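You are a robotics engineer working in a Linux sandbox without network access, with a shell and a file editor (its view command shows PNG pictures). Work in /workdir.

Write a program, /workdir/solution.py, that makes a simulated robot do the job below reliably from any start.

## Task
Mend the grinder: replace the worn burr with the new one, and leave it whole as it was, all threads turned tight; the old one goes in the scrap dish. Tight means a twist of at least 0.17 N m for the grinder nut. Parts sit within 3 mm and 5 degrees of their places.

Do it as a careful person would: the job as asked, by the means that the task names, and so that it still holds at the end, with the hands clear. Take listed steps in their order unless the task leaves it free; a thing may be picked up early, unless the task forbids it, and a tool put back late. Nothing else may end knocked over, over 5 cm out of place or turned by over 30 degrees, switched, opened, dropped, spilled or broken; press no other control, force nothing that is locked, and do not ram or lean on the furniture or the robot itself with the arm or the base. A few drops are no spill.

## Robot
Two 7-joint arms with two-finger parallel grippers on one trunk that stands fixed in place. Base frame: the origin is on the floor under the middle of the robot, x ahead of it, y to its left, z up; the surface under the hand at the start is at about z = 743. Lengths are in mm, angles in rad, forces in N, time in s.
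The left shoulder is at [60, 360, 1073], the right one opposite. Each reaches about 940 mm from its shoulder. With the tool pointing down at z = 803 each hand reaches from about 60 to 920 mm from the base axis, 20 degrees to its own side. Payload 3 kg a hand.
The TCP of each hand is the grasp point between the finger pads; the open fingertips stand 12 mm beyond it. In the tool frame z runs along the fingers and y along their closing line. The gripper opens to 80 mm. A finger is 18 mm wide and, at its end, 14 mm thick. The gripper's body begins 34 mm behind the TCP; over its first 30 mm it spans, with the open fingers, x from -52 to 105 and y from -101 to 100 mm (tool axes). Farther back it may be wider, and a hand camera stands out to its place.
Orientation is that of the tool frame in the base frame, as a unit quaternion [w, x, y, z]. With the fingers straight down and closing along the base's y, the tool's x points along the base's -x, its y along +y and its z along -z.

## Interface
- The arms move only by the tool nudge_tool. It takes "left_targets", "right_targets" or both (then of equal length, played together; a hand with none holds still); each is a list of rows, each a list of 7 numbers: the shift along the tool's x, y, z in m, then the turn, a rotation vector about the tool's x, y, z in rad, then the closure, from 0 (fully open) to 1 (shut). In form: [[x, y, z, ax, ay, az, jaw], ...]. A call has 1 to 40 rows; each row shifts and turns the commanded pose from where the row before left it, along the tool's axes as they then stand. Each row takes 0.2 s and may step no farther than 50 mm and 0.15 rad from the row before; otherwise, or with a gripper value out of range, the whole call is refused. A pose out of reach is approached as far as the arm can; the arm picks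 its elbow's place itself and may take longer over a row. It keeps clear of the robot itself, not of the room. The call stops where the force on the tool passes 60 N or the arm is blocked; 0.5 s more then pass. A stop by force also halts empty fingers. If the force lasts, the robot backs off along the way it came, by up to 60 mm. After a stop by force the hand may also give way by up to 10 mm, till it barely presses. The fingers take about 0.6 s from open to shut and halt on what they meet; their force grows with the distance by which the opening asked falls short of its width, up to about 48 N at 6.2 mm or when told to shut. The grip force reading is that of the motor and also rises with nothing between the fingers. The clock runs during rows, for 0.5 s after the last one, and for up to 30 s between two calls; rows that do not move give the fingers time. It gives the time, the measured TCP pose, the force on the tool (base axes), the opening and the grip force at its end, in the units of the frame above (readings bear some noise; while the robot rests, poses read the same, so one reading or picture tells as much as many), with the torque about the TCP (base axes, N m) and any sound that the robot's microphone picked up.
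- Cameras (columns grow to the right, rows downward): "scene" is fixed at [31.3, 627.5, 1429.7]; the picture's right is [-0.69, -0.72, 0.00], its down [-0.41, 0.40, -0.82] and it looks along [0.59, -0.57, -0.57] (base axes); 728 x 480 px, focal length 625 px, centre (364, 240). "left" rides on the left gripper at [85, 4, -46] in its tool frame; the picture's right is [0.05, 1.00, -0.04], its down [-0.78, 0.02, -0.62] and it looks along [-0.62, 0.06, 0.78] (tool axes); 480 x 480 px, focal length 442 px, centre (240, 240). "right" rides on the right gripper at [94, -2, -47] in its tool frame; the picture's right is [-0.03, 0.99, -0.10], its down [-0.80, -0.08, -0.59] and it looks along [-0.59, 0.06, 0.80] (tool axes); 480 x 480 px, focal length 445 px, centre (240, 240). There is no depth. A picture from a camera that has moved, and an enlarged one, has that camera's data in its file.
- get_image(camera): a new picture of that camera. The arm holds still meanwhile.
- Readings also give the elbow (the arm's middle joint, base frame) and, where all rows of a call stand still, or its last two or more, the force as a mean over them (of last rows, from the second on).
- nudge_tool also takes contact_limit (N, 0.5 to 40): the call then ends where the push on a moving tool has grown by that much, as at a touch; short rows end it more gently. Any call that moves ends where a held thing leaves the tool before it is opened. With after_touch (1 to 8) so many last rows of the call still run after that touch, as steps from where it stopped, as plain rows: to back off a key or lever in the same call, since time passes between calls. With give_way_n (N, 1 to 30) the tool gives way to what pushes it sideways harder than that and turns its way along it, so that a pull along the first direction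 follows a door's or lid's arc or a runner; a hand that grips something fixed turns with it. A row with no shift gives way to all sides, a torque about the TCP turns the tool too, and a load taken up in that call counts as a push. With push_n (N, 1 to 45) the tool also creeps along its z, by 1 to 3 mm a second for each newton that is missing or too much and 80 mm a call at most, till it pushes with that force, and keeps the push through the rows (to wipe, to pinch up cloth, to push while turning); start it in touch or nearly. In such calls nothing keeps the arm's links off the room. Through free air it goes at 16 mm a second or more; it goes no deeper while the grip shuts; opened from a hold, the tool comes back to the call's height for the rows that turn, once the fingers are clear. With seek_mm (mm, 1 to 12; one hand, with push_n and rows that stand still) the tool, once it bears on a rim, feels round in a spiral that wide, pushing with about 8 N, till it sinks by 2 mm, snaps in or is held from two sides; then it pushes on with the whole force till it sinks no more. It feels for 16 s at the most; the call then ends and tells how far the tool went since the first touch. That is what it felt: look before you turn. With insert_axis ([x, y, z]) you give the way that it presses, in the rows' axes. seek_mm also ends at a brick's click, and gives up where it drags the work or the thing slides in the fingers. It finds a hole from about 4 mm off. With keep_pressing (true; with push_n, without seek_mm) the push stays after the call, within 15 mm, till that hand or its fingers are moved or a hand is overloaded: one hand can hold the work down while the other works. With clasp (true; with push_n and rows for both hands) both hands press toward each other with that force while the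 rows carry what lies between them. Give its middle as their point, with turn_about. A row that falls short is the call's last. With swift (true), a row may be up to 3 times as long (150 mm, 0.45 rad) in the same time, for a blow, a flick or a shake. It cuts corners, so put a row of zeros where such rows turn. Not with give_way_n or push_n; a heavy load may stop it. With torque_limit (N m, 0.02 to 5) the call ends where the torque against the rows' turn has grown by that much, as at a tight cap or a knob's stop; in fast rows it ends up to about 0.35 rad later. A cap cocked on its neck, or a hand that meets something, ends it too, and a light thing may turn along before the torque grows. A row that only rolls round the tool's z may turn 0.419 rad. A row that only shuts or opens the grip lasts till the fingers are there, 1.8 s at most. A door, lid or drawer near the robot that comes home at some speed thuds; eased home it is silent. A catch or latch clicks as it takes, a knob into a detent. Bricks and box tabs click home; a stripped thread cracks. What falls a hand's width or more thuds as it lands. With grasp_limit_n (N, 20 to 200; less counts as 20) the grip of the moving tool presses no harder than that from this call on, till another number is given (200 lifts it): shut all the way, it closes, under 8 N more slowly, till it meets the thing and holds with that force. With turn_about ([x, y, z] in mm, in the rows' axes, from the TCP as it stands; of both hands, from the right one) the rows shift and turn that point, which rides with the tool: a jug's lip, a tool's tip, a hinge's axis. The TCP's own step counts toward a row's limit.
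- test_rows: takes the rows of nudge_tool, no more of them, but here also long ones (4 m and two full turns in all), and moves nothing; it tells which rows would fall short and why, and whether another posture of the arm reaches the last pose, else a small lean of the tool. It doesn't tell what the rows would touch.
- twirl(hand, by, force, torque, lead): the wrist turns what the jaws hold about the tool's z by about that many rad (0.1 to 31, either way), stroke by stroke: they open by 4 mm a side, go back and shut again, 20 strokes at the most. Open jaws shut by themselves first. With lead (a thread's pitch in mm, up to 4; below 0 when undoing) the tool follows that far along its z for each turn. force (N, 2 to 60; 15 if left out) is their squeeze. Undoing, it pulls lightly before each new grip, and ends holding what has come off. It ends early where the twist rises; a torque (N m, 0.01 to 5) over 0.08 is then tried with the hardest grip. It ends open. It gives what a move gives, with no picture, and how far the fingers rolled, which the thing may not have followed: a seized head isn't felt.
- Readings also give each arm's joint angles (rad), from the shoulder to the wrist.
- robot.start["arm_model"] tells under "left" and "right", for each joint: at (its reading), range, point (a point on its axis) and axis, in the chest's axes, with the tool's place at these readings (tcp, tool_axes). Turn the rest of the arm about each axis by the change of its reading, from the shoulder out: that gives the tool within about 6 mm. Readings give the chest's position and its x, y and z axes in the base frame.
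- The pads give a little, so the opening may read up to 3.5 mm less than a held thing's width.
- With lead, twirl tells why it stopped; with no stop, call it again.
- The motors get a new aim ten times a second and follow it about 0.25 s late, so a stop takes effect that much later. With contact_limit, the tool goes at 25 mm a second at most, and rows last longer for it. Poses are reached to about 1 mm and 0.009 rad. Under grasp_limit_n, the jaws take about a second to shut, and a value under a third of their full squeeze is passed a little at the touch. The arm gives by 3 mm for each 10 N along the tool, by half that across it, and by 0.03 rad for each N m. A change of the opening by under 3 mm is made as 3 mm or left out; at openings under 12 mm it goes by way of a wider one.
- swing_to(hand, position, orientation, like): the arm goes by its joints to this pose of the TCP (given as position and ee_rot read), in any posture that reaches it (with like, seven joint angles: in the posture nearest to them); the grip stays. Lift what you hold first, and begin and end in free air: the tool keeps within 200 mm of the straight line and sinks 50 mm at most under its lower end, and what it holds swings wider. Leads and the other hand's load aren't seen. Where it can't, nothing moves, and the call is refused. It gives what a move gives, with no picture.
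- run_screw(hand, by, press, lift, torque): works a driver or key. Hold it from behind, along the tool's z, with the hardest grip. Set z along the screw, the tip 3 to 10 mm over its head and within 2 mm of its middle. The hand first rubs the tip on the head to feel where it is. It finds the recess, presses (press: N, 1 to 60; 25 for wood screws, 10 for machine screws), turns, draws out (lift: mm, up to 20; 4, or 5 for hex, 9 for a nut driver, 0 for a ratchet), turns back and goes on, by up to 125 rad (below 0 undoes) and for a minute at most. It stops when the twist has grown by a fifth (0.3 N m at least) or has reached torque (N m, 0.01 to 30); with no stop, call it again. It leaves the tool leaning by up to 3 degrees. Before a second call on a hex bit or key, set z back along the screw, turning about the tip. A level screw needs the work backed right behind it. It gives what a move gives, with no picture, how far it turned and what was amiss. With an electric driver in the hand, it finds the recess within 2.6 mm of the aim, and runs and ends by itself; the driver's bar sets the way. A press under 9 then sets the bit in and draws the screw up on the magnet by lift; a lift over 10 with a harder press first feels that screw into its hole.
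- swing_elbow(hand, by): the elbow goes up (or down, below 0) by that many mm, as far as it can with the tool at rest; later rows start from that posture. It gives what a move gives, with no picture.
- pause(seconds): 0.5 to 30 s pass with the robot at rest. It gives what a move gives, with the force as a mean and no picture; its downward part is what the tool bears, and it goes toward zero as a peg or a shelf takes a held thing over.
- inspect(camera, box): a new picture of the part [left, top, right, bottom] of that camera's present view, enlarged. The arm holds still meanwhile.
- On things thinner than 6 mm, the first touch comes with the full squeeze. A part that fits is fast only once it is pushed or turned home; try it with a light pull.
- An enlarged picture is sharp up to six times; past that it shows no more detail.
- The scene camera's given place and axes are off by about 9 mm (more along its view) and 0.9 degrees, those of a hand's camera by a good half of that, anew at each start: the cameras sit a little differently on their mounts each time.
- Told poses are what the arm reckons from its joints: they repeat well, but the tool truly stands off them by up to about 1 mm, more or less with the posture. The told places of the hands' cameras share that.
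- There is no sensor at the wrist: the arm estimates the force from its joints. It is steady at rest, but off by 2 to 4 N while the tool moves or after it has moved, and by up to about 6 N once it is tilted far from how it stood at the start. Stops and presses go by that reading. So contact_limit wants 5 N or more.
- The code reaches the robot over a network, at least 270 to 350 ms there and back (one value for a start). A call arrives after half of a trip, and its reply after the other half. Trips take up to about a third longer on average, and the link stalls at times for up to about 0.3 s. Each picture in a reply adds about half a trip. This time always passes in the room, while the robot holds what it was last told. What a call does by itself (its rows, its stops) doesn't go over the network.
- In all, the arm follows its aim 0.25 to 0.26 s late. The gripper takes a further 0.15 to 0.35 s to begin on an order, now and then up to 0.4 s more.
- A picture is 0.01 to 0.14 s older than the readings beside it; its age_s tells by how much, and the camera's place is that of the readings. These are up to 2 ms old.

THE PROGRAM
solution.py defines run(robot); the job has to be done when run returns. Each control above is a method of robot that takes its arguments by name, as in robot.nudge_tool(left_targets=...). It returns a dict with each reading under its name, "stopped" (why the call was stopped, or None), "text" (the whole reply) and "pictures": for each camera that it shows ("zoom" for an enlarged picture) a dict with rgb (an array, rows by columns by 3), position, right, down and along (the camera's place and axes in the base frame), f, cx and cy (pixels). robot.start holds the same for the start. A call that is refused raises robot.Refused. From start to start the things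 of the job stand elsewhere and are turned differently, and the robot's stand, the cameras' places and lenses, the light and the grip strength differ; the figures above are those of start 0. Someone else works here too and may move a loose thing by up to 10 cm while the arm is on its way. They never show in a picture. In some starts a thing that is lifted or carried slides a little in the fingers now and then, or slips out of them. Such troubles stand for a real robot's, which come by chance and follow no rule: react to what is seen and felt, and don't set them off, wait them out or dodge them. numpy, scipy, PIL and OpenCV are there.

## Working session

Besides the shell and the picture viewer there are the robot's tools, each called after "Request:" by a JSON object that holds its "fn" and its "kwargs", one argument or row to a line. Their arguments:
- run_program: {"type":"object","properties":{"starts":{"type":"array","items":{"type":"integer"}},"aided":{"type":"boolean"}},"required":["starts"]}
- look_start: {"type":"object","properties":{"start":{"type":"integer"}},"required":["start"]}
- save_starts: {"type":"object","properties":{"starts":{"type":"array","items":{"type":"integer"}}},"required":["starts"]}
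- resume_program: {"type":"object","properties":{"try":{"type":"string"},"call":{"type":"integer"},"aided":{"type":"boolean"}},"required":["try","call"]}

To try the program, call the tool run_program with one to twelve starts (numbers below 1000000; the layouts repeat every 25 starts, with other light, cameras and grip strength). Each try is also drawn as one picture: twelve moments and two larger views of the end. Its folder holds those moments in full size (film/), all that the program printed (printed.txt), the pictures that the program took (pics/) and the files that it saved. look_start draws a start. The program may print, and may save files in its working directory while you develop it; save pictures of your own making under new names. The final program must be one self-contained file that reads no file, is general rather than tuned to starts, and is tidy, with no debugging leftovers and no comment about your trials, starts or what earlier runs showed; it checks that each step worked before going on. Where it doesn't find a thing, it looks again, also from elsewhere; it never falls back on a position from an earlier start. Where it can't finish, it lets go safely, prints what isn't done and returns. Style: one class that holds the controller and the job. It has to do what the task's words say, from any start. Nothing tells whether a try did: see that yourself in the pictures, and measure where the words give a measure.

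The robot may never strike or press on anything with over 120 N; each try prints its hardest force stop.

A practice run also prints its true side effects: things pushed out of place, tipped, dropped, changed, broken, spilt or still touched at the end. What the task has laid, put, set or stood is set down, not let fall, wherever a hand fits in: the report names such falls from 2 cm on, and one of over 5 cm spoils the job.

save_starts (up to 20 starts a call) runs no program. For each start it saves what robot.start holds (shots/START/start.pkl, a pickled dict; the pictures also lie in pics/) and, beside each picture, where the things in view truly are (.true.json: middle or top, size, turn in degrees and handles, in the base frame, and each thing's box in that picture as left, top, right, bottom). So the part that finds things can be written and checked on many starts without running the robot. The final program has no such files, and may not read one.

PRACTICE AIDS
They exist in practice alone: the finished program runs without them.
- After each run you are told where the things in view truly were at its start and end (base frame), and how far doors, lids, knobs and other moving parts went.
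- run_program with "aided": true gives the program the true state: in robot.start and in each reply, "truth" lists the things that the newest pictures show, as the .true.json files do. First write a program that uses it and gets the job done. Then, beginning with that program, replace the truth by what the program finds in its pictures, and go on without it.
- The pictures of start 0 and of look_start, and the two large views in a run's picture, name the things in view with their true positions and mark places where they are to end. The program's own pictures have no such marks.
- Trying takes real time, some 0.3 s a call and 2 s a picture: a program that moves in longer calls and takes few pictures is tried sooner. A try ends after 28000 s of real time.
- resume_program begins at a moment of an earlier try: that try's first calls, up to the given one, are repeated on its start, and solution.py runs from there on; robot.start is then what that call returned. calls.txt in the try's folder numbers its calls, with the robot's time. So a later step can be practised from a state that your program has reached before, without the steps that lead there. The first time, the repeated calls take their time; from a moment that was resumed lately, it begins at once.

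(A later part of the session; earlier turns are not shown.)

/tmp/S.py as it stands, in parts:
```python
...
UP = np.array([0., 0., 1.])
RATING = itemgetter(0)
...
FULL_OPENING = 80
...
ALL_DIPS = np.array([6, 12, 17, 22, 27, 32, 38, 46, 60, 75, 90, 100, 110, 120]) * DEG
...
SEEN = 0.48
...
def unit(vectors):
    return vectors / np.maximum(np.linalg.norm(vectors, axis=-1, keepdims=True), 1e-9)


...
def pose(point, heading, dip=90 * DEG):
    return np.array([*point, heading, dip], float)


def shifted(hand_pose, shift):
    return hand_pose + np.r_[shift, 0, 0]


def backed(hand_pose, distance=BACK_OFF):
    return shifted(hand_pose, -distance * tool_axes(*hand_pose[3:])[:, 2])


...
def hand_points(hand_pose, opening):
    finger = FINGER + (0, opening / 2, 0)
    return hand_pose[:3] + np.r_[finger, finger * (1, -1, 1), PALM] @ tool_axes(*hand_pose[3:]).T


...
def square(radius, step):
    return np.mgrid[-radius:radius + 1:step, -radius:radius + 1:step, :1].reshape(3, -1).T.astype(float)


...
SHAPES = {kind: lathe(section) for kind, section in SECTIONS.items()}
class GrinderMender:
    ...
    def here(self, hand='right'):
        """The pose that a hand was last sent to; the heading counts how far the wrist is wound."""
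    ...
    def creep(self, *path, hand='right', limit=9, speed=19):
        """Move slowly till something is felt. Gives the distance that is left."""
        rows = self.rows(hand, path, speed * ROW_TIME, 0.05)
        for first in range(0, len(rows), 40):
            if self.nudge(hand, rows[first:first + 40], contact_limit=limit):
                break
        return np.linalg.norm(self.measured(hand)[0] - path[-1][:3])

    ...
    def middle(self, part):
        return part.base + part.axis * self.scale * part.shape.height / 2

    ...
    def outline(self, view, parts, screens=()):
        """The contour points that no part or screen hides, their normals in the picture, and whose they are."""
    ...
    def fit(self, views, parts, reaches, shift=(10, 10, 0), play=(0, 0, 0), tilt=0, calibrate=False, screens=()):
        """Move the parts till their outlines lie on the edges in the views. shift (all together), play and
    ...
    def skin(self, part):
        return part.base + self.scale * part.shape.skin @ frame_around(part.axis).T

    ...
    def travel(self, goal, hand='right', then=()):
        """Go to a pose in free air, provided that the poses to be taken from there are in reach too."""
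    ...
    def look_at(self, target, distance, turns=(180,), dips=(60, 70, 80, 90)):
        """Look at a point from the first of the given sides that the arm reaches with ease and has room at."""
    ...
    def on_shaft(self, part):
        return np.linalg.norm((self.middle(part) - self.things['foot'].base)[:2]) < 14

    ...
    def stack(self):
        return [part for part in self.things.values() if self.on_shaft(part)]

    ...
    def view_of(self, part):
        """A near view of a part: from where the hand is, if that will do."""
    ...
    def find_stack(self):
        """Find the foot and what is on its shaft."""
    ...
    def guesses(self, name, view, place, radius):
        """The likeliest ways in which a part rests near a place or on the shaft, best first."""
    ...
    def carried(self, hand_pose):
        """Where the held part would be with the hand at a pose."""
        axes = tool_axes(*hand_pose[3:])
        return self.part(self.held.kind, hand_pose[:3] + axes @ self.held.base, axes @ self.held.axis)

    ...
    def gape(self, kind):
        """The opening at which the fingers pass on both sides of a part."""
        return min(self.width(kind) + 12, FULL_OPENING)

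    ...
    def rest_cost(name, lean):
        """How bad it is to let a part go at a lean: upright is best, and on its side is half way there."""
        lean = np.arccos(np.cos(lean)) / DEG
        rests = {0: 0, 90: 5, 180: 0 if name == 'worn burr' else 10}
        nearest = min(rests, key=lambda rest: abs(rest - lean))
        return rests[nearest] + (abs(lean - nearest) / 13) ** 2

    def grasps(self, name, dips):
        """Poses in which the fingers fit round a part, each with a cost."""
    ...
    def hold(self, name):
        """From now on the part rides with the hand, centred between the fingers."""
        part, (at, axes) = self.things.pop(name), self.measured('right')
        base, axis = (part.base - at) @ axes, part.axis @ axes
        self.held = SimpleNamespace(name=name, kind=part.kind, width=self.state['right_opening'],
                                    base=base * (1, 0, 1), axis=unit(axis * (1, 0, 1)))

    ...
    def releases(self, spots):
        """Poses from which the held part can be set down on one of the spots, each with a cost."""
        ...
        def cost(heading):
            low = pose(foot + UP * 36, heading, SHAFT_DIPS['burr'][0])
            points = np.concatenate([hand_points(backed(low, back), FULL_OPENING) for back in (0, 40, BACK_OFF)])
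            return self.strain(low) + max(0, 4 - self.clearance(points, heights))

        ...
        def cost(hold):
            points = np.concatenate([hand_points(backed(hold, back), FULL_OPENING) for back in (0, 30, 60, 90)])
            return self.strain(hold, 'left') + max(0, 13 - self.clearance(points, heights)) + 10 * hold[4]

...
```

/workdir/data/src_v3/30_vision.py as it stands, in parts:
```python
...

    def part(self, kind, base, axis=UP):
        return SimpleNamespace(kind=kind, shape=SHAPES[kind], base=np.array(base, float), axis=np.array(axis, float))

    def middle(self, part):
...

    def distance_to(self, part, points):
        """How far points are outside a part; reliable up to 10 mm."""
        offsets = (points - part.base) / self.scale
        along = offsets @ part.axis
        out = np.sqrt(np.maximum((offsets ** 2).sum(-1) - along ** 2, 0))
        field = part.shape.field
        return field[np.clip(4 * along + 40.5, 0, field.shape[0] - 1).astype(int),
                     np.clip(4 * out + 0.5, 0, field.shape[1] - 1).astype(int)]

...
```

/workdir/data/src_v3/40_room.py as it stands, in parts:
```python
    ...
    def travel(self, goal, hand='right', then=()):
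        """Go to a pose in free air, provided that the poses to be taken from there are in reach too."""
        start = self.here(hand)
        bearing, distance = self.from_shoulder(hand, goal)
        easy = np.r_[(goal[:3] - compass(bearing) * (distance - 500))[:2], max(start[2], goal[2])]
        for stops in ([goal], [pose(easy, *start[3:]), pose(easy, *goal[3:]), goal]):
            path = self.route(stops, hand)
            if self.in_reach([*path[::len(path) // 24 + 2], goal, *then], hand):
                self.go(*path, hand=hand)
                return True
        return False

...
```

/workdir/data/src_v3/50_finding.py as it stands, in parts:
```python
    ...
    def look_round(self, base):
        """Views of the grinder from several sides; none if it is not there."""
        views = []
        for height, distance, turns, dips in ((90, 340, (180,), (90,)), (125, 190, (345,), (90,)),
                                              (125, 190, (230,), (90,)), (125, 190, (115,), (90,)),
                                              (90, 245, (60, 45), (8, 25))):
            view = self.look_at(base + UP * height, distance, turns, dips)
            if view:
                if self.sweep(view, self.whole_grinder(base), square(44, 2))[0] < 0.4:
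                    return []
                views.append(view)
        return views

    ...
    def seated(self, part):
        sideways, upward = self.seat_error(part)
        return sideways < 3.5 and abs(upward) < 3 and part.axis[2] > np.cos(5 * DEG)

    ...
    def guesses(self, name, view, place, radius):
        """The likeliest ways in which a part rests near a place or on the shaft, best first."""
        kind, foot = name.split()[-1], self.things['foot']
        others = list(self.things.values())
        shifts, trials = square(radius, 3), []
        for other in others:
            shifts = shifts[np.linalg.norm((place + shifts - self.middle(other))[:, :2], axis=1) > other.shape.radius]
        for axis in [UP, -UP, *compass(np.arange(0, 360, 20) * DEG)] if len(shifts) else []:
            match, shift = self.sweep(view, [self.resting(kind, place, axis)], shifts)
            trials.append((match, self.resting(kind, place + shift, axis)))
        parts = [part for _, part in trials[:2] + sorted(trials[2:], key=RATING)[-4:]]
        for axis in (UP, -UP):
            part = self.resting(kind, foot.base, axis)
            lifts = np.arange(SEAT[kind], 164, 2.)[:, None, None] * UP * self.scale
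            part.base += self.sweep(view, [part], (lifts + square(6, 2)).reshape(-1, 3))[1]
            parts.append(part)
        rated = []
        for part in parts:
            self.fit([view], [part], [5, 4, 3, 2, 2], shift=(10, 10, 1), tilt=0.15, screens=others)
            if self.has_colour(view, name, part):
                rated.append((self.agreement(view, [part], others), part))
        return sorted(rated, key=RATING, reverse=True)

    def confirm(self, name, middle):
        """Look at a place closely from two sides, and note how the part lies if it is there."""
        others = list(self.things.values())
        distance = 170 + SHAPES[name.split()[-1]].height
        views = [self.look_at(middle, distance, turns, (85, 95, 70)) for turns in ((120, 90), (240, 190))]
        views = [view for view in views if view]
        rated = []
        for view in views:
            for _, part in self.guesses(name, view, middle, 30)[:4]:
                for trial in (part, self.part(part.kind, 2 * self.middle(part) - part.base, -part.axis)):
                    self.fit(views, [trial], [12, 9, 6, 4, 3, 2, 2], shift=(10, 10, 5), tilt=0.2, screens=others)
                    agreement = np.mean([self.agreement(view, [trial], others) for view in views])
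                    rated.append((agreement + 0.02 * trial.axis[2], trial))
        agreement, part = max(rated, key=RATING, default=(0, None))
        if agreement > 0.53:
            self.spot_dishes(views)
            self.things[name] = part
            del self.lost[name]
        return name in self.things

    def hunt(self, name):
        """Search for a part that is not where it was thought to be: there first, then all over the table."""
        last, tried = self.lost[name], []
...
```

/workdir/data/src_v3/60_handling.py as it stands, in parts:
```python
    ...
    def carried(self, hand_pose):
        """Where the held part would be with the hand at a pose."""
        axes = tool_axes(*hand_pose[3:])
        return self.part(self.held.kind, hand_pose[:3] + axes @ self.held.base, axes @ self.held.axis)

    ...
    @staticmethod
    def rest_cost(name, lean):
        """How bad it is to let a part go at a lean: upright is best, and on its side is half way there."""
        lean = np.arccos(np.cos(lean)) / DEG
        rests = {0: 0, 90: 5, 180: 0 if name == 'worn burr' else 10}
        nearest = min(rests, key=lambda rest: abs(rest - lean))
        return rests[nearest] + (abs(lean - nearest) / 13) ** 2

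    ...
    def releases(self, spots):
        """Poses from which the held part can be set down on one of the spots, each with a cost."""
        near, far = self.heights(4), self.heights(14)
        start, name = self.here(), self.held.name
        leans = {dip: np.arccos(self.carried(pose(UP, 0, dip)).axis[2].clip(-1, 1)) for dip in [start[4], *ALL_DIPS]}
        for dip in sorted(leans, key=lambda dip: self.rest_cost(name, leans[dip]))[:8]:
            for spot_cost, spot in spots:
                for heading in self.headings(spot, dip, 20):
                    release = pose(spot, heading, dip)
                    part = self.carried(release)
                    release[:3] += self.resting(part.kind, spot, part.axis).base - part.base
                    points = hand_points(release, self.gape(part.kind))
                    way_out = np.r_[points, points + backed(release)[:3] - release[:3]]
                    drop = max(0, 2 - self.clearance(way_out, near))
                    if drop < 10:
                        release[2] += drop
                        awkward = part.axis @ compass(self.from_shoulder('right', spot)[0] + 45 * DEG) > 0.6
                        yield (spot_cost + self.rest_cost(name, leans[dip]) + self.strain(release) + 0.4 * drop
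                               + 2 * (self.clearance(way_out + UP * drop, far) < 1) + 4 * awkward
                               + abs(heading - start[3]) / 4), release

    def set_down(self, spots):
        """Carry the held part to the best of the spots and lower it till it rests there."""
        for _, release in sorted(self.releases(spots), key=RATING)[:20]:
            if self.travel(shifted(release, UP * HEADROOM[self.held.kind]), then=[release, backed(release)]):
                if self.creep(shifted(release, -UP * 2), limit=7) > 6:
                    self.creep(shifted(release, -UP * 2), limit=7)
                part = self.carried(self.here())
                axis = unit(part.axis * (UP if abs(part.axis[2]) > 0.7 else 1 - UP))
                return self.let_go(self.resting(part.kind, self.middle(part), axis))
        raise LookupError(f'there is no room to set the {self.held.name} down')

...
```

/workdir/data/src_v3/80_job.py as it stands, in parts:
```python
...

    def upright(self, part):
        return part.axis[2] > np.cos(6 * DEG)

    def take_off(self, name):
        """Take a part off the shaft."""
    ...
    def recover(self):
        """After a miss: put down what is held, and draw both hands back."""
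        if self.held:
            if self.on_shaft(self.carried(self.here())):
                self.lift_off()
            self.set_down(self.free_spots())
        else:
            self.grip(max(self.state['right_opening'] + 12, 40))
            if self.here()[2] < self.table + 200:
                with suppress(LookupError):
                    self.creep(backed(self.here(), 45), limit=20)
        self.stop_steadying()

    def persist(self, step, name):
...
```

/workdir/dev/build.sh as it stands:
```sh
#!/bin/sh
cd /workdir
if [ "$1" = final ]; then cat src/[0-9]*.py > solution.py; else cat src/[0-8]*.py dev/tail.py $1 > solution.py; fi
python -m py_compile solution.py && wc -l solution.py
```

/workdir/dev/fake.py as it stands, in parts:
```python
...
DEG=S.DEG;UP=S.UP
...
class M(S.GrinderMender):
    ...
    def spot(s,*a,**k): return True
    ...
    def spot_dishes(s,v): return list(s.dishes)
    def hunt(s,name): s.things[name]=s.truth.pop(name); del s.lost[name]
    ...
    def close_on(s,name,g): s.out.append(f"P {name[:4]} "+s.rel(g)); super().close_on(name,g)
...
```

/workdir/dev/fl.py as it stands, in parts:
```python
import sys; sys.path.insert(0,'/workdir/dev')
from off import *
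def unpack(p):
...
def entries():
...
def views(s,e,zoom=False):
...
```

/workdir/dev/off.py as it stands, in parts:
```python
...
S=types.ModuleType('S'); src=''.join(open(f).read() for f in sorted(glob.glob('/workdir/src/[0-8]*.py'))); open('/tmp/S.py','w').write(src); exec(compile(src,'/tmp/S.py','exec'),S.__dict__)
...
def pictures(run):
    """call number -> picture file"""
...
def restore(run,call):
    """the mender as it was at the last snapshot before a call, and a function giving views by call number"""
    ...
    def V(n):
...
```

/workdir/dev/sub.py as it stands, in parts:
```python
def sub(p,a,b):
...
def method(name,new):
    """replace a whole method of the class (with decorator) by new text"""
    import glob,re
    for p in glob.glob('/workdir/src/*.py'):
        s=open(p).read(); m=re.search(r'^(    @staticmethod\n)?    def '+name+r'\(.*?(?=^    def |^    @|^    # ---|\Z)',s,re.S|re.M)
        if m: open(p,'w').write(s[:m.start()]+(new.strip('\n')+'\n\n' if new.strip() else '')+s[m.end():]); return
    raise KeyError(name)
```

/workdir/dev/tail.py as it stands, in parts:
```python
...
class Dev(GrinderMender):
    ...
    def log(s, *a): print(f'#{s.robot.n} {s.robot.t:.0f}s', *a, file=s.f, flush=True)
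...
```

```bash
cd /workdir && python - <<'E'
import sys; sys.path.insert(0,'dev')
from sub import *
sub('30',"""    def part(self, kind, base, axis=UP):
        return SimpleNamespace(kind=kind, shape=SHAPES[kind], base=np.array(base, float), axis=np.array(axis, float))
""","""    @staticmethod
    def part(kind, base, axis=UP):
        return SimpleNamespace(kind=kind, shape=SHAPES[kind], base=np.array(base, float), axis=np.array(axis, float))

    @staticmethod
    def upright(part, degrees=6):
        return part.axis[2] > np.cos(degrees * DEG)
""")
sub('30',"""    def distance_to(""","""    def flipped(self, part):
        return self.part(part.kind, 2 * self.middle(part) - part.base, -part.axis)

    def righted(self, part):
        \"\"\"A burr's two ends are alike, so the upper one counts as its top.\"\"\"
        return self.flipped(part) if part.kind == 'burr' and part.axis[2] < 0 else part

    def distance_to(""")
sub('80',"""    def upright(self, part):
        return part.axis[2] > np.cos(6 * DEG)

""","")
sub('50',"part.axis[2] > np.cos(5 * DEG)","self.upright(part, 5)")
method('confirm','''
    def confirm(self, name, middle):
        """Look at a place closely from two sides, and note how the part lies if it is there. Of the ways that fit,
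        the one that explains the most edges wins: that tells a part's two ends apart."""
        others = [part for other, part in self.things.items() if other != name]
        distance = 170 + SHAPES[name.split()[-1]].height
        views = [self.look_at(middle, distance, turns, (85, 95, 70)) for turns in ((120, 90), (240, 190))]
        views, rated = [view for view in views if view], []
        for guess in [part for view in views for _, part in self.guesses(name, view, middle, 30)[:4]]:
            for part in (guess, self.flipped(guess)):
                fresh = [copy(view) for view in views]
                self.fit(fresh, [part], [12, 9, 6, 4, 3, 2, 2], shift=(10, 10, 5), tilt=0.2, screens=others)
                agreement = np.array([self.agreement(view, [part], others) for view in fresh])
                if agreement.mean() > 0.53:
                    rated.append(((agreement - 0.4) @ [len(self.outline(view, [part], others)[0]) for view in fresh],
                                  self.righted(part)))
        if rated:
            self.spot_dishes(views)
            self.things[name] = max(rated, key=RATING)[1]
            self.lost.pop(name, None)
        return bool(rated)
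''')
sub('50',"""        others = list(self.things.values())
        shifts, trials""","""        others = [part for other, part in self.things.items() if other != name]
        shifts, trials""")
method('find','''
    def still_there(self, name):
        """Look whether a part is about where it was thought to be, and note just where."""
        part = self.things[name]
        if self.on_shaft(part):
            view, others = self.view_of(part), [other for other in self.stack() if other is not part]
            return self.spot(view, self.stack(), play=(0.7, 0.7, 1.5)) and self.agreement(view, [part], others) > 0.45
        if not self.upright(part):
            return self.confirm(name, self.middle(part))
        view = self.view_of(part)
        self.spot_dishes([view])
        return self.spot(view, [part])

    def find(self, name):
        if name in self.things and not self.still_there(name):
            self.lost[name] = self.middle(self.things.pop(name))
        if name in self.lost:
            self.find_stack()
            self.hunt(name)
        return self.things[name]
''')
sub('60',"""        return self.part(self.held.kind, hand_pose[:3] + axes @ self.held.base, axes @ self.held.axis)""",
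"""        return self.righted(self.part(self.held.kind, hand_pose[:3] + axes @ self.held.base, axes @ self.held.axis))""")
sub('60',"""    def rest_cost(name, lean):""","""    def rest_cost(kind, lean):""")
sub('60',"""0 if name == 'worn burr' else 10""","""0 if kind == 'burr' else 10""")
sub('80',"self.rest_cost(name, lean","self.rest_cost(part.kind, lean")
method('pick','''
    def best(self, options):
        """The cheapest poses among pairs of a cost and a pose. After misses, others get their turn."""
        whim = max(0, self.misses - 1)
        return [option[1] for option in sorted(options, key=lambda option: option[0] + whim * self.dice.random())[:20]]

    def pick(self, name, dips, cost):
        """Take hold of a part in the best way that fits. Tells whether there was one."""
        self.opening['right'] = self.gape(self.things[name].kind)
        for grasp in self.best((own + cost(grasp), grasp) for own, grasp in self.grasps(name, dips)):
            if self.travel(backed(grasp), then=[grasp]):
                self.close_on(name, grasp)
                self.hold(name)
                return True
        return False
''')
sub('60',"""        start, name = self.here(), self.held.name
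        leans = {dip: np.arccos(self.carried(pose(UP, 0, dip)).axis[2].clip(-1, 1)) for dip in [start[4], *ALL_DIPS]}
        for dip in sorted(leans, key=lambda dip: self.rest_cost(name, leans[dip]))[:8]:
""","""        start, dips = self.here(), {}
        for dip in [start[4], *ALL_DIPS]:
            part, points = self.carried(pose(UP, 0, dip)), hand_points(pose(UP, 0, dip), FULL_OPENING)
            if self.skin(part)[:, 2].min() < points[:, 2].min() + 8:
                dips[dip] = self.rest_cost(part.kind, np.arccos(part.axis[2].clip(-1, 1)))
        for dip in sorted(dips, key=dips.get)[:8]:
""")
sub('60',"self.rest_cost(name, leans[dip])","dips[dip]")
sub('60',"""        for _, release in sorted(self.releases(spots), key=RATING)[:20]:""","""        for release in self.best(self.releases(spots)):""")
sub('60',"""                axis = unit(part.axis * (UP if abs(part.axis[2]) > 0.7 else 1 - UP))
""","""                axis = UP if self.upright(part, 35 if part.kind == 'burr' else 12) else part.axis
""")
sub('40',"""        for stops in ([goal],""","""        then = [*then, *(each + (0, 0, 0, 0, 7 * DEG) for each in then[:1] if each[4] > 95 * DEG)]
        for stops in ([goal],""")
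sub('40',"""        \"\"\"Go to a pose in free air, provided that the poses to be taken from there are in reach too.\"\"\"""",
"""        \"\"\"Go to a pose in free air, provided that the poses to be taken from there are in reach too;
        a wrist that is bent backward needs some travel to spare.\"\"\"""")
sub('80',"""            if self.here()[2] < self.table + 200:
                with suppress(LookupError):
                    self.creep(backed(self.here(), 45), limit=20)
""","""            if self.here()[2] < self.table + 200:
                back = backed(self.here(), 45)
                with suppress(LookupError):
                    self.creep(back, shifted(back, UP * max(0, self.table + 160 - back[2])), limit=20)
""")
E
cat dev/cal.py; cat dev/fake.py | head -60
```

```text
import sys,re; sys.path.insert(0,'/workdir/dev')
from off import *
def cal(run):
    m,V=restore(run,0); ks=list(pictures(run)); far=[V(k) for k in ks[:4]]; near=[V(k) for k in ks[4:9]]; it=iter(near)
    m.look_at=lambda *a: next(it); m.map_table(far,S.WORKPLACE); p=m.sight_grinder(far)
    g=re.search(r'foot \[(.*?)\] tilt 0 err \[(.*?)\]',open(run+'/log.txt').read())
    if not g: return
    true=np.array(g[1].split(),float)-np.array(g[2].split(),float); sw=min(m.sweep(v,p,S.square(44,2))[0] for v in near)
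    fg=m.fit_grinder; A=[]
    def f(*a): r=fg(*a); A.append(r[0]); return r
    m.fit_grinder=f; t=time.time(); ok=m.calibrate(p[0].base,far,0.3)
    if not ok: print(run,'FAILED',sw); return
    T=m.things; print(run[-6:],f'sw {sw:.2f}',*[f'{100*a:.0f}' for a in A],f'| sc {m.scale:.3f}',(m.eye_at-m.mount[0]).round(1),'TRUE',(m.middle(T['foot'])-true).round(1),'nut %.1f'%m.seat_error(T['nut'])[1],f'{time.time()-t:.0f}s',flush=True)
if __name__=='__main__':
    for r in sys.argv[1:]: cal(r)
"""planner smoke test: ideal robot, no pictures"""
import sys,json; sys.path.insert(0,'/workdir/dev')
from off import *
from scipy.spatial.transform import Rotation
DEG=S.DEG;UP=S.UP
class Fake:
    class Refused(Exception): pass
    def __init__(s,st):
        s.start=st; s.s={k:v for k,v in st.items() if k!='pictures'}; s.s['text']=''; s.s['stopped']=None; s.P={}
        for h in ('left','right'):
            w,x,y,z=st[h+'_ee_rot']; s.P[h]=[np.array(st[h+'_position'],float),Rotation.from_quat([x,y,z,w]).as_matrix(),np.pi*S.SIDE[h]]
    def test_rows(s,**k):
        assert len(list(k.values())[0])<=40,len(list(k.values())[0]); return dict(text='ok')
    def pause(s,**k): return s.s
    def nudge_tool(s,**k):
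        h='left' if 'left_targets' in k else 'right'; rows=k[h+'_targets']; p,R,hd=s.P[h]; assert 1<=len(rows)<=40; json.dumps(k)
        for r in rows:
            assert np.linalg.norm(r[:3])<=.05 and np.linalg.norm(r[3:6])<=(.419 if r[3]==r[4]==0 else .15) and 0<=r[6]<=1,r
            p=p+R@r[:3]*1000; R=R@S.rotation(r[3:6]); a=np.arctan2(R[0,1],-R[1,1]); hd+=(a-hd+np.pi)%(2*np.pi)-np.pi
        s.P[h]=[p,R,hd]; q=Rotation.from_matrix(R).as_quat(); b=np.arctan2(p[1]+360*S.SIDE[h],p[0]-60)
        s.s=dict(s.s); s.s.update({h+'_position':p,h+'_ee_rot':[q[3],*q[:3]],h+'_joint angles':[0]*6+[np.pi-S.SIDE[h]*(hd-b)],'time_s':s.s['time_s']+.2*len(rows)+.85})
        m=s.m; near=min(m.things.values(),key=lambda t:np.linalg.norm(t.base+t.axis*S.GRASP.get(t.kind,999)-p),default=None)
        s.s[h+'_opening']=max(80*(1-rows[-1][6]),m.held.width if m.held and h=='right' else m.width(near.kind) if near else 0)
        s.s['stopped']='torque' if 'torque_limit' in k and p[2]<m.table+152.5*m.scale+15 else None
        import traceback
        if traceback.extract_stack()[-4].name=='screw_on' and rows[-1][2]<0: s.s['right_position']=p-UP*3
        return s.s
class M(S.GrinderMender):
    def look(s): return types.SimpleNamespace()
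    def spot(s,*a,**k): return True
    def agreement(s,*a): return 1
    def spot_dishes(s,v): return list(s.dishes)
    def hunt(s,name): s.things[name]=s.truth.pop(name); del s.lost[name]
    def rel(s,g): return f"h{(g[3]-s.from_shoulder('right',g)[0])/DEG:.0f} d{g[4]/DEG:.0f} z{g[2]-s.table:.0f} s{s.strain(g):.1f}"
    def close_on(s,name,g): s.out.append(f"P {name[:4]} "+s.rel(g)); super().close_on(name,g)
    def let_go(s,part):
        if not s.on_shaft(part): s.out.append(f"R {(part.base-s.things['foot'].base)[:2].astype(int)} "+s.rel(s.here())+f" t{np.degrees(np.arccos(s.carried(s.here()).axis[2].clip(-1,1))):.0f}")
        super().let_go(part)
    def get_bearings(s): pass
    def find_dish(s,n): s.look_at(s.dishes[n].middle,340,(100,60)); return s.dishes[n]
def world(n):
    T={}
    for f in glob.glob(f'/workdir/shots/{n}/pics/*.true.json')+glob.glob(f'/workdir/shots/{n+25}/pics/*.true.json'):
        for t in json.load(open(f))['things']: T[t['name']]=t
    r=Fake(pickle.load(open(f'/workdir/shots/{n}/start.pkl','rb'))); m=r.m=M(r); f=T['grinder foot']; m.out=[]
    m.table=f['foot_top_z'][0]; m.scale=f['size'][2]/161; G=np.r_[f['centre'][:2],m.table]
    m.things={p.kind:p for p in m.whole_grinder(G)}; m.things['worn burr']=m.part('burr',G+UP*21*m.scale)
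    m.truth={'new burr':m.part('burr',np.r_[T['burr']['centre'][:2],m.table+4])}
    T.setdefault('scrap dish',dict(centre=G+[110,110,0],size=[98,103],yaw=0))
    for k in ('scrap dish','spares dish'): m.dishes[k]=types.SimpleNamespace(middle=np.r_[T[k]['centre'][:2],m.table],half=np.array(T[k]['size'][:2])/2+2,angle=T[k]['yaw']*DEG)
    L=T.get('grinder leaflet') or T.get('box leaflet') or dict(yaw=-90,centre=[max(800,G[0]+120,T['scrap dish']['centre'][0]+90)+100,0],size=[0,200])
    nn=S.compass((L['yaw']+90)*DEG)[:2]; beyond=S.MAP@nn-(nn@L['centre'][:2]-L['size'][1]/2)
    m.ground=np.clip(1.5*beyond,0,290).astype(np.float32); m.top=(beyond<5)&(beyond>-490)&(S.MAP[...,1]<280)&(S.MAP[...,1]>-700)
    return m
if __name__=='__main__':
    for n in eval(sys.argv[1]):
        m=world(n); t=time.time(); m.mend(); print(n,m.things['foot'].base[:2],f"sim {m.state['time_s']:.0f} cpu {time.time()-t:.0f}",' | '.join(m.out))
```

```bash
cd /workdir && cat > dev/conf.py <<'E'
import sys,re; sys.path.insert(0,'/workdir/dev')
from fl import *
from multiprocessing import Pool
cv2.setNumThreads(1)
E=[(s,i,e) for s,i,e in entries() if s!=53 and (e['name']!='barrel' or i%3==0)]
R=[('r030/37',237,'head'),('r030/38',259,'head'),('r030/38',282,'head'),('r030/38',305,'head'),('r030/38',878,'nut'),('r030/38',901,'nut'),('r029/0',113,'nut'),('r029/1',124,'head'),('r029/4',166,'worn burr'),('r029/8',108,'nut'),('r029/10',257,'nut'),('r029/7',227,'barrel')]
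def one(k):
    t=time.time()
    if k<len(E):
        s,i,e=E[k]; m,N=views(s,e); name=e['name']; mid=m.middle(m.part(name.split()[-1],e['base'],e['axis'])); ax=e['axis']; tag=f"{s}/{i}"; tilt=e['truth']['tilt']
    else:
        r,c,name=R[k-len(E)]; run='/workdir/data/'+r; m,V=restore(run,c); ks=[x for x in pictures(run) if x<=c][-2:]; N=[V(x) for x in ks]
        g=re.search(rf'#{c} .*confirm.*?\[(.*?)\].*truetilt (\d+)',open(run+'/log.txt').read()); mid=np.array(g[1].split(),float); tilt=int(g[2]); ax=S.UP*np.sign(90-tilt); tag=r
    it=iter(N); m.look_at=lambda *a: next(it)
    ok=m.confirm(name,mid+[6,-8,0]); p=m.things[name] if ok else None
    return f"{tag} {name} {tilt}: "+(f"{p.axis@ax:+.2f} {np.linalg.norm(m.middle(p)-mid):.1f}mm a{np.mean([m.agreement(v,[p]) for v in N[:2]]):.2f} {time.time()-t:.0f}s" if ok else 'NOT FOUND')
with Pool(2) as P:
    for r in P.map(one,range(len(E)+len(R))): print(r)
E
OMP_NUM_THREADS=1 python dev/conf.py | paste - - - | column -t -s$'\t'
```

```text
bash: column: command not found
```

```bash
cd /workdir && OMP_NUM_THREADS=1 python dev/conf.py > /tmp/o.txt; cat /tmp/o.txt | paste - - -
```

```text
37/0 new burr 0: +1.00 0.5mm a0.89 2s	37/1 new burr 90: -1.00 0.9mm a0.86 2s	37/2 new burr 162: -1.00 2.1mm a0.89 2s
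37/3 nut 0: +1.00 1.5mm a0.63 1s	37/4 nut 88: +1.00 0.2mm a0.59 1s	37/5 nut 88: +1.00 1.3mm a0.62 1s
37/6 nut 88: +1.00 0.2mm a0.59 1s	37/7 head 0: +1.00 0.8mm a0.90 2s	37/8 head 90: +1.00 0.5mm a0.77 2s
37/9 head 180: +1.00 0.9mm a0.79 2s	37/12 barrel 90: +1.00 0.7mm a0.72 3s	49/0 new burr 0: +1.00 0.3mm a0.92 2s
49/1 new burr 90: -1.00 1.6mm a0.76 2s	49/2 new burr 180: -1.00 1.0mm a0.92 1s	49/3 new burr 90: +1.00 1.4mm a0.77 2s
49/4 new burr 0: +1.00 0.9mm a0.92 2s	49/5 nut 0: +1.00 1.1mm a0.80 1s	49/6 nut 88: +0.99 0.9mm a0.63 1s
49/7 nut 88: +1.00 0.5mm a0.66 1s	49/8 nut 88: +1.00 0.8mm a0.66 1s	49/9 head 0: +1.00 0.8mm a0.84 2s
49/10 head 90: +1.00 0.8mm a0.82 2s	49/11 head 180: +1.00 1.2mm a0.81 2s	49/12 barrel 0: +1.00 1.1mm a0.76 3s
50/0 new burr 0: +1.00 0.7mm a0.89 1s	50/1 new burr 90: +1.00 0.7mm a0.79 1s	50/2 new burr 180: -1.00 3.8mm a0.90 1s
50/3 new burr 90: +1.00 1.1mm a0.80 2s	50/4 new burr 0: +1.00 0.6mm a0.90 2s	50/5 nut 0: +1.00 0.4mm a0.72 1s
50/6 nut 88: +1.00 1.4mm a0.68 1s	50/7 nut 88: +1.00 1.7mm a0.70 1s	50/8 nut 88: +1.00 1.2mm a0.72 1s
50/9 head 0: +1.00 1.6mm a0.90 2s	50/10 head 90: +1.00 1.9mm a0.88 2s	50/11 head 178: +1.00 1.2mm a0.79 2s
50/12 barrel 0: +1.00 0.6mm a0.72 3s	50/15 barrel 90: +1.00 0.5mm a0.71 3s	51/0 new burr 0: +1.00 0.4mm a0.84 1s
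51/1 new burr 90: +1.00 0.8mm a0.77 1s	51/2 new burr 90: +1.00 0.5mm a0.79 1s	51/3 new burr 90: +1.00 0.4mm a0.77 2s
51/4 nut 0: +1.00 0.8mm a0.76 1s	51/5 nut 83: +1.00 0.3mm a0.75 1s	51/6 head 0: +1.00 0.7mm a0.89 2s
51/7 head 90: +1.00 1.4mm a0.84 2s	51/8 head 178: +1.00 0.8mm a0.81 2s	51/9 barrel 0: +1.00 0.4mm a0.71 3s
51/12 barrel 90: +1.00 0.6mm a0.73 3s	52/0 new burr 0: +1.00 0.4mm a0.85 2s	52/1 new burr 90: +1.00 1.5mm a0.79 2s
52/2 new burr 171: -1.00 0.6mm a0.83 2s	52/3 new burr 90: +1.00 0.6mm a0.70 2s	52/4 new burr 0: +1.00 0.4mm a0.77 1s
52/5 nut 0: +1.00 0.5mm a0.77 1s	52/6 nut 90: +1.00 0.3mm a0.67 1s	52/7 nut 88: -1.00 0.2mm a0.77 1s
54/0 new burr 0: +1.00 0.1mm a0.84 1s	54/1 new burr 90: +1.00 0.5mm a0.72 2s	54/2 new burr 90: +1.00 0.6mm a0.72 1s
54/3 new burr 90: +1.00 0.3mm a0.72 2s	54/4 new burr 0: +1.00 0.9mm a0.87 2s	54/5 nut 0: +1.00 1.3mm a0.74 1s
54/6 nut 180: +1.00 0.7mm a0.64 1s	54/7 head 0: +1.00 1.6mm a0.85 2s	54/8 head 90: +1.00 0.8mm a0.86 2s
54/9 head 90: +1.00 0.8mm a0.82 2s	54/10 head 90: +1.00 0.2mm a0.77 2s	54/12 barrel 90: +1.00 0.6mm a0.77 3s
56/0 new burr 0: +1.00 0.6mm a0.95 2s	56/1 nut 0: +1.00 0.8mm a0.78 1s	56/2 nut 88: +1.00 0.4mm a0.65 1s
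56/3 nut 88: +1.00 0.4mm a0.59 1s	56/4 nut 88: +1.00 0.4mm a0.62 1s	56/5 head 0: +1.00 0.8mm a0.83 2s
56/6 head 90: +1.00 0.3mm a0.69 2s	56/7 head 179: +1.00 0.9mm a0.72 2s	56/9 barrel 90: +1.00 0.6mm a0.74 3s
r030/37 head 180: +1.00 0.1mm a0.78 2s	r030/38 head 0: +1.00 0.4mm a0.96 2s	r030/38 head 180: +1.00 0.2mm a0.76 2s
r030/38 head 180: +1.00 0.2mm a0.78 2s	r030/38 nut 180: +1.00 0.1mm a0.86 1s	r030/38 nut 0: +1.00 0.1mm a0.80 1s
r029/0 nut 0: +1.00 0.0mm a0.72 1s	r029/1 head 0: +1.00 0.3mm a0.87 2s	r029/4 worn burr 180: -1.00 0.2mm a0.84 2s
r029/8 nut 180: +1.00 0.2mm a0.74 1s	r029/10 nut 0: +1.00 0.1mm a0.67 1s	r029/7 barrel 90: +0.00 0.2mm a0.71 3s
```

```bash
cd /workdir && cat > dev/fp.py <<'E'
import sys,re; sys.path.insert(0,'/workdir/dev')
from fl import *
from multiprocessing import Pool
cv2.setNumThreads(1)
E=[(s,i,e) for s,i,e in entries() if s!=53 and i==0]
def one(k):
    s,i,e=E[k]; out=[]
    for name in ('nut','new burr','worn burr','head'):
        best=[]
        for off in [(0,0),(35,0),(-35,0),(0,35),(0,-35),(45,45),(-45,-45),(45,-45),(-45,45)]:
            m,N=views(s,e); b=m.part('burr',e['base'],e['axis']); m.things['x']=b; m.things.pop('new burr',None); mid=m.middle(b)
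            it=iter(N); m.look_at=lambda *a: next(it); A=[]; fit=m.fit
            def f(views,parts,*a,**k):
                fit(views,parts,*a,**k)
                if len(views)==2: A.append(np.mean([m.agreement(v,parts,k['screens']) for v in views]))
            m.fit=f; m.confirm(name,mid+[*off,0]); best.append(max(A,default=0))
        out.append(f"{name} {max(best):.2f}")
    return s,out
with Pool(2) as P:
    for r in P.map(one,range(len(E))): print(r)
E
OMP_NUM_THREADS=1 python dev/fp.py
```

```text
(37, ['nut 0.30', 'new burr 0.22', 'worn burr 0.00', 'head 0.00'])
(49, ['nut 0.36', 'new burr 0.18', 'worn burr 0.21', 'head 0.13'])
(50, ['nut 0.28', 'new burr 0.20', 'worn burr 0.00', 'head 0.12'])
(51, ['nut 0.23', 'new burr 0.21', 'worn burr 0.10', 'head 0.00'])
(52, ['nut 0.18', 'new burr 0.26', 'worn burr 0.10', 'head 0.12'])
(54, ['nut 0.37', 'new burr 0.31', 'worn burr 0.14', 'head 0.00'])
(56, ['nut 0.27', 'new burr 0.25', 'worn burr 0.00', 'head 0.00'])
```

```bash
cd /workdir && export OMP_NUM_THREADS=1; (python dev/cal.py data/r030/* > /tmp/c1.txt 2>&1 & python dev/cal.py data/r031/* data/r029/[0-2] > /tmp/c2.txt 2>&1; wait); cat /tmp/c1.txt /tmp/c2.txt
```

```text
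030/37 sw 0.71 67 75 75 75 75 75 75 75 47 | sc 1.005 [-5.   4.   2.7] TRUE [ 0.6  0.5 -0.2] nut 0.1 13s
030/38 sw 0.64 60 60 60 60 60 60 60 60 60 | sc 0.998 [-4.2  0.3 -1.3] TRUE [-0.4  0.1 -0.9] nut 0.4 12s
030/39 sw 0.58 74 74 74 74 74 74 72 74 58 | sc 0.967 [-9.3 -0.   0.5] TRUE [-0.5  0.3 -0.4] nut 0.3 11s
030/40 sw 0.68 67 65 67 67 67 67 67 67 67 | sc 1.002 [-7.2 -2.6  8.3] TRUE [ 0.4 -0.5  0. ] nut 0.2 13s
030/41 sw 0.56 73 73 73 73 73 73 73 55 63 | sc 0.953 [-5.3  0.9  3.4] TRUE [ 0.   0.3 -1.4] nut 2.0 11s
030/42 sw 0.60 74 74 74 74 74 65 70 45 39 | sc 0.960 [ 2.2 -0.2 -8.5] TRUE [ 0.2 -0.4 -1.4] nut 1.1 12s
030/43 sw 0.69 53 70 70 70 70 70 70 70 70 | sc 1.025 [-0.1  0.7  2. ] TRUE [-1.1  0.9 -0.4] nut 1.5 12s
030/44 sw 0.56 69 69 69 69 69 69 69 57 46 | sc 0.983 [-3.6 -3.  -0.9] TRUE [ 0.1 -0.6 -0.1] nut 0.4 11s
030/45 sw 0.66 70 69 70 70 70 70 70 70 70 | sc 0.975 [-6.5 -1.1  3.7] TRUE [-0.1 -0.2 -0.1] nut 0.5 13s
030/46 sw 0.51 27 32 39 39 56 76 70 76 76 | sc 1.044 [-5.8  0.3  6.4] TRUE [-0.2 -0.1  0. ] nut 1.1 13s
030/47 sw 0.68 77 77 77 77 77 77 77 77 55 | sc 0.965 [-3.6 -0.8 -3. ] TRUE [-0.   0.4 -0.7] nut 1.0 13s
030/48 sw 0.66 74 74 74 74 74 74 74 53 36 | sc 0.975 [ 6.7  0.6 -2.6] TRUE [ 0.3 -0.1 -1.1] nut 0.2 11s
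031/37 sw 0.73 69 75 75 75 75 75 75 75 71 | sc 1.005 [-5.1  4.1  2.6] TRUE [ 0.5  0.5 -0.1] nut 0.1 12s
031/49 sw 0.50 64 64 64 64 64 64 63 50 40 | sc 0.980 [ 3.5  1.3 -2.6] TRUE [-0.2  0.4 -1. ] nut 0.6 12s
031/50 sw 0.62 73 73 73 73 73 67 74 63 34 | sc 0.971 [ 4.3  5.4 -5.2] TRUE [ 0.2 -0.4 -0. ] nut 1.4 11s
031/51 sw 0.65 72 72 72 72 72 72 72 56 36 | sc 0.943 [-6.5 -0.1  4. ] TRUE [-0.1 -0.1  0.2] nut 1.0 11s
031/52 sw 0.56 76 76 76 76 76 76 76 62 73 | sc 0.989 [3.6 2.2 1. ] TRUE [ 0.   0.3 -0.3] nut 0.3 12s
031/53 sw 0.50 32 39 53 51 73 73 73 73 74 | sc 1.017 [-7.4  0.5  7.7] TRUE [-0.4  0.3 -0.5] nut 0.2 10s
031/54 sw 0.57 48 74 74 74 74 74 74 74 74 | sc 0.985 [-11.1   0.    4.5] TRUE [-0.2  0.5  0.1] nut 0.7 12s
031/56 sw 0.52 51 65 65 65 65 65 65 65 59 | sc 0.960 [-5.9  8.4  4.6] TRUE [ 0.7 -0.1 -0.4] nut 0.3 11s
r029/0 sw 0.72 75 75 75 75 75 75 75 75 75 | sc 0.981 [ 2.5 -6.3  2.4] TRUE [0.4 1.5 0.1] nut 1.2 12s
r029/1 sw 0.58 72 72 72 72 72 72 70 59 38 | sc 0.945 [-2.9  2.1 -1. ] TRUE [ 0.8 -0.5  0. ] nut 1.0 11s
r029/2 sw 0.62 71 71 71 71 71 71 71 49 44 | sc 0.993 [-2.   0.1 -3.9] TRUE [-0.3 -0.8 -1.1] nut 0.5 11s
```

```bash
cd /workdir && python - <<'E'
import sys,re; sys.path.insert(0,'dev')
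from sub import *
sub('50',"agreement.mean() > 0.53","agreement.mean() > SEEN")
sub('50',"square(44, 2))[0] < 0.4:","square(44, 2))[0] < 0.33:")
p='dev/x_drop.py'; s=open(p).read()
s=s[:s.index('PLAN = ')]+"PLAN = {0: [('nut', 1, .6)], 1: [('head', 1, .5)], 2: [('barrel', 1, .5)], 3: [('nut', 2, .3)], 5: [('new burr', 1, .6)], 6: [('head', 2, .5)], 8: [('nut', 1, .3), ('head', 2, .3)], 9: [('worn burr', 1, .6)], 14: [('barrel', 2, .5)], 15: [('new burr', 1, .3), ('nut', 1, .7)]}\n"
open(p,'w').write(s)
E
python dev/fake.py "[0,6]" 2>&1 | cut -c1-600; dev/build.sh dev/x_drop.py; cat dev/keep.sh; df -h /workdir | tail -1
```

```text
The grinder is mended.
0 [401.  62.] sim 400 cpu 7 P nut h142 d90 z163 s0.6 | R [ 148 -161] h190 d90 z12 s0.2 t0 | P head h180 d90 z130 s0.0 | R [  89 -282] h190 d90 z21 s0.2 t0 | P barr h60 d10 z74 s0.0 | R [239 -72] h70 d10 z52 s0.2 t0 | P worn h45 d22 z39 s0.2 | R [147  69] h70 d46 z26 s0.2 t24 | P new  h245 d50 z21 s2.8 | P barr h60 d10 z54 s0.0 | P head h180 d90 z23 s0.0 | P nut h180 d90 z15 s0.0
The grinder is mended.
6 [764. -15.] sim 415 cpu 7 P nut h220 d90 z160 s3.4 | R [ -64 -234] h190 d90 z12 s0.2 t0 | P head h180 d90 z127 s2.7 | R [-184 -205] h190 d90 z21 s0.2 t0 | P barr h45 d10 z73 s0.2 | R [-123 -385] h70 d10 z51 s0.2 t0 | P worn h30 d22 z36 s0.5 | R [-149  -17] h70 d32 z21 s0.2 t10 | P new  h60 d26 z28 s0.0 | P barr h60 d10 z53 s0.0 | P head h180 d90 z23 s0.0 | P nut h180 d90 z14 s0.0
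1508 solution.py
#!/bin/sh
# keep.sh 025 : copy a run's logs and pictures to data/
cd /workdir; for d in runs/$1_start*; do s=${d##*start}; mkdir -p data/r$1/$s; cp -r $d/pics $d/calls.txt $d/log.txt $d/state.pkl $d/printed.txt data/r$1/$s/ 2>/dev/null; done
/dev/vda        252G   14G   68G  17% /
```

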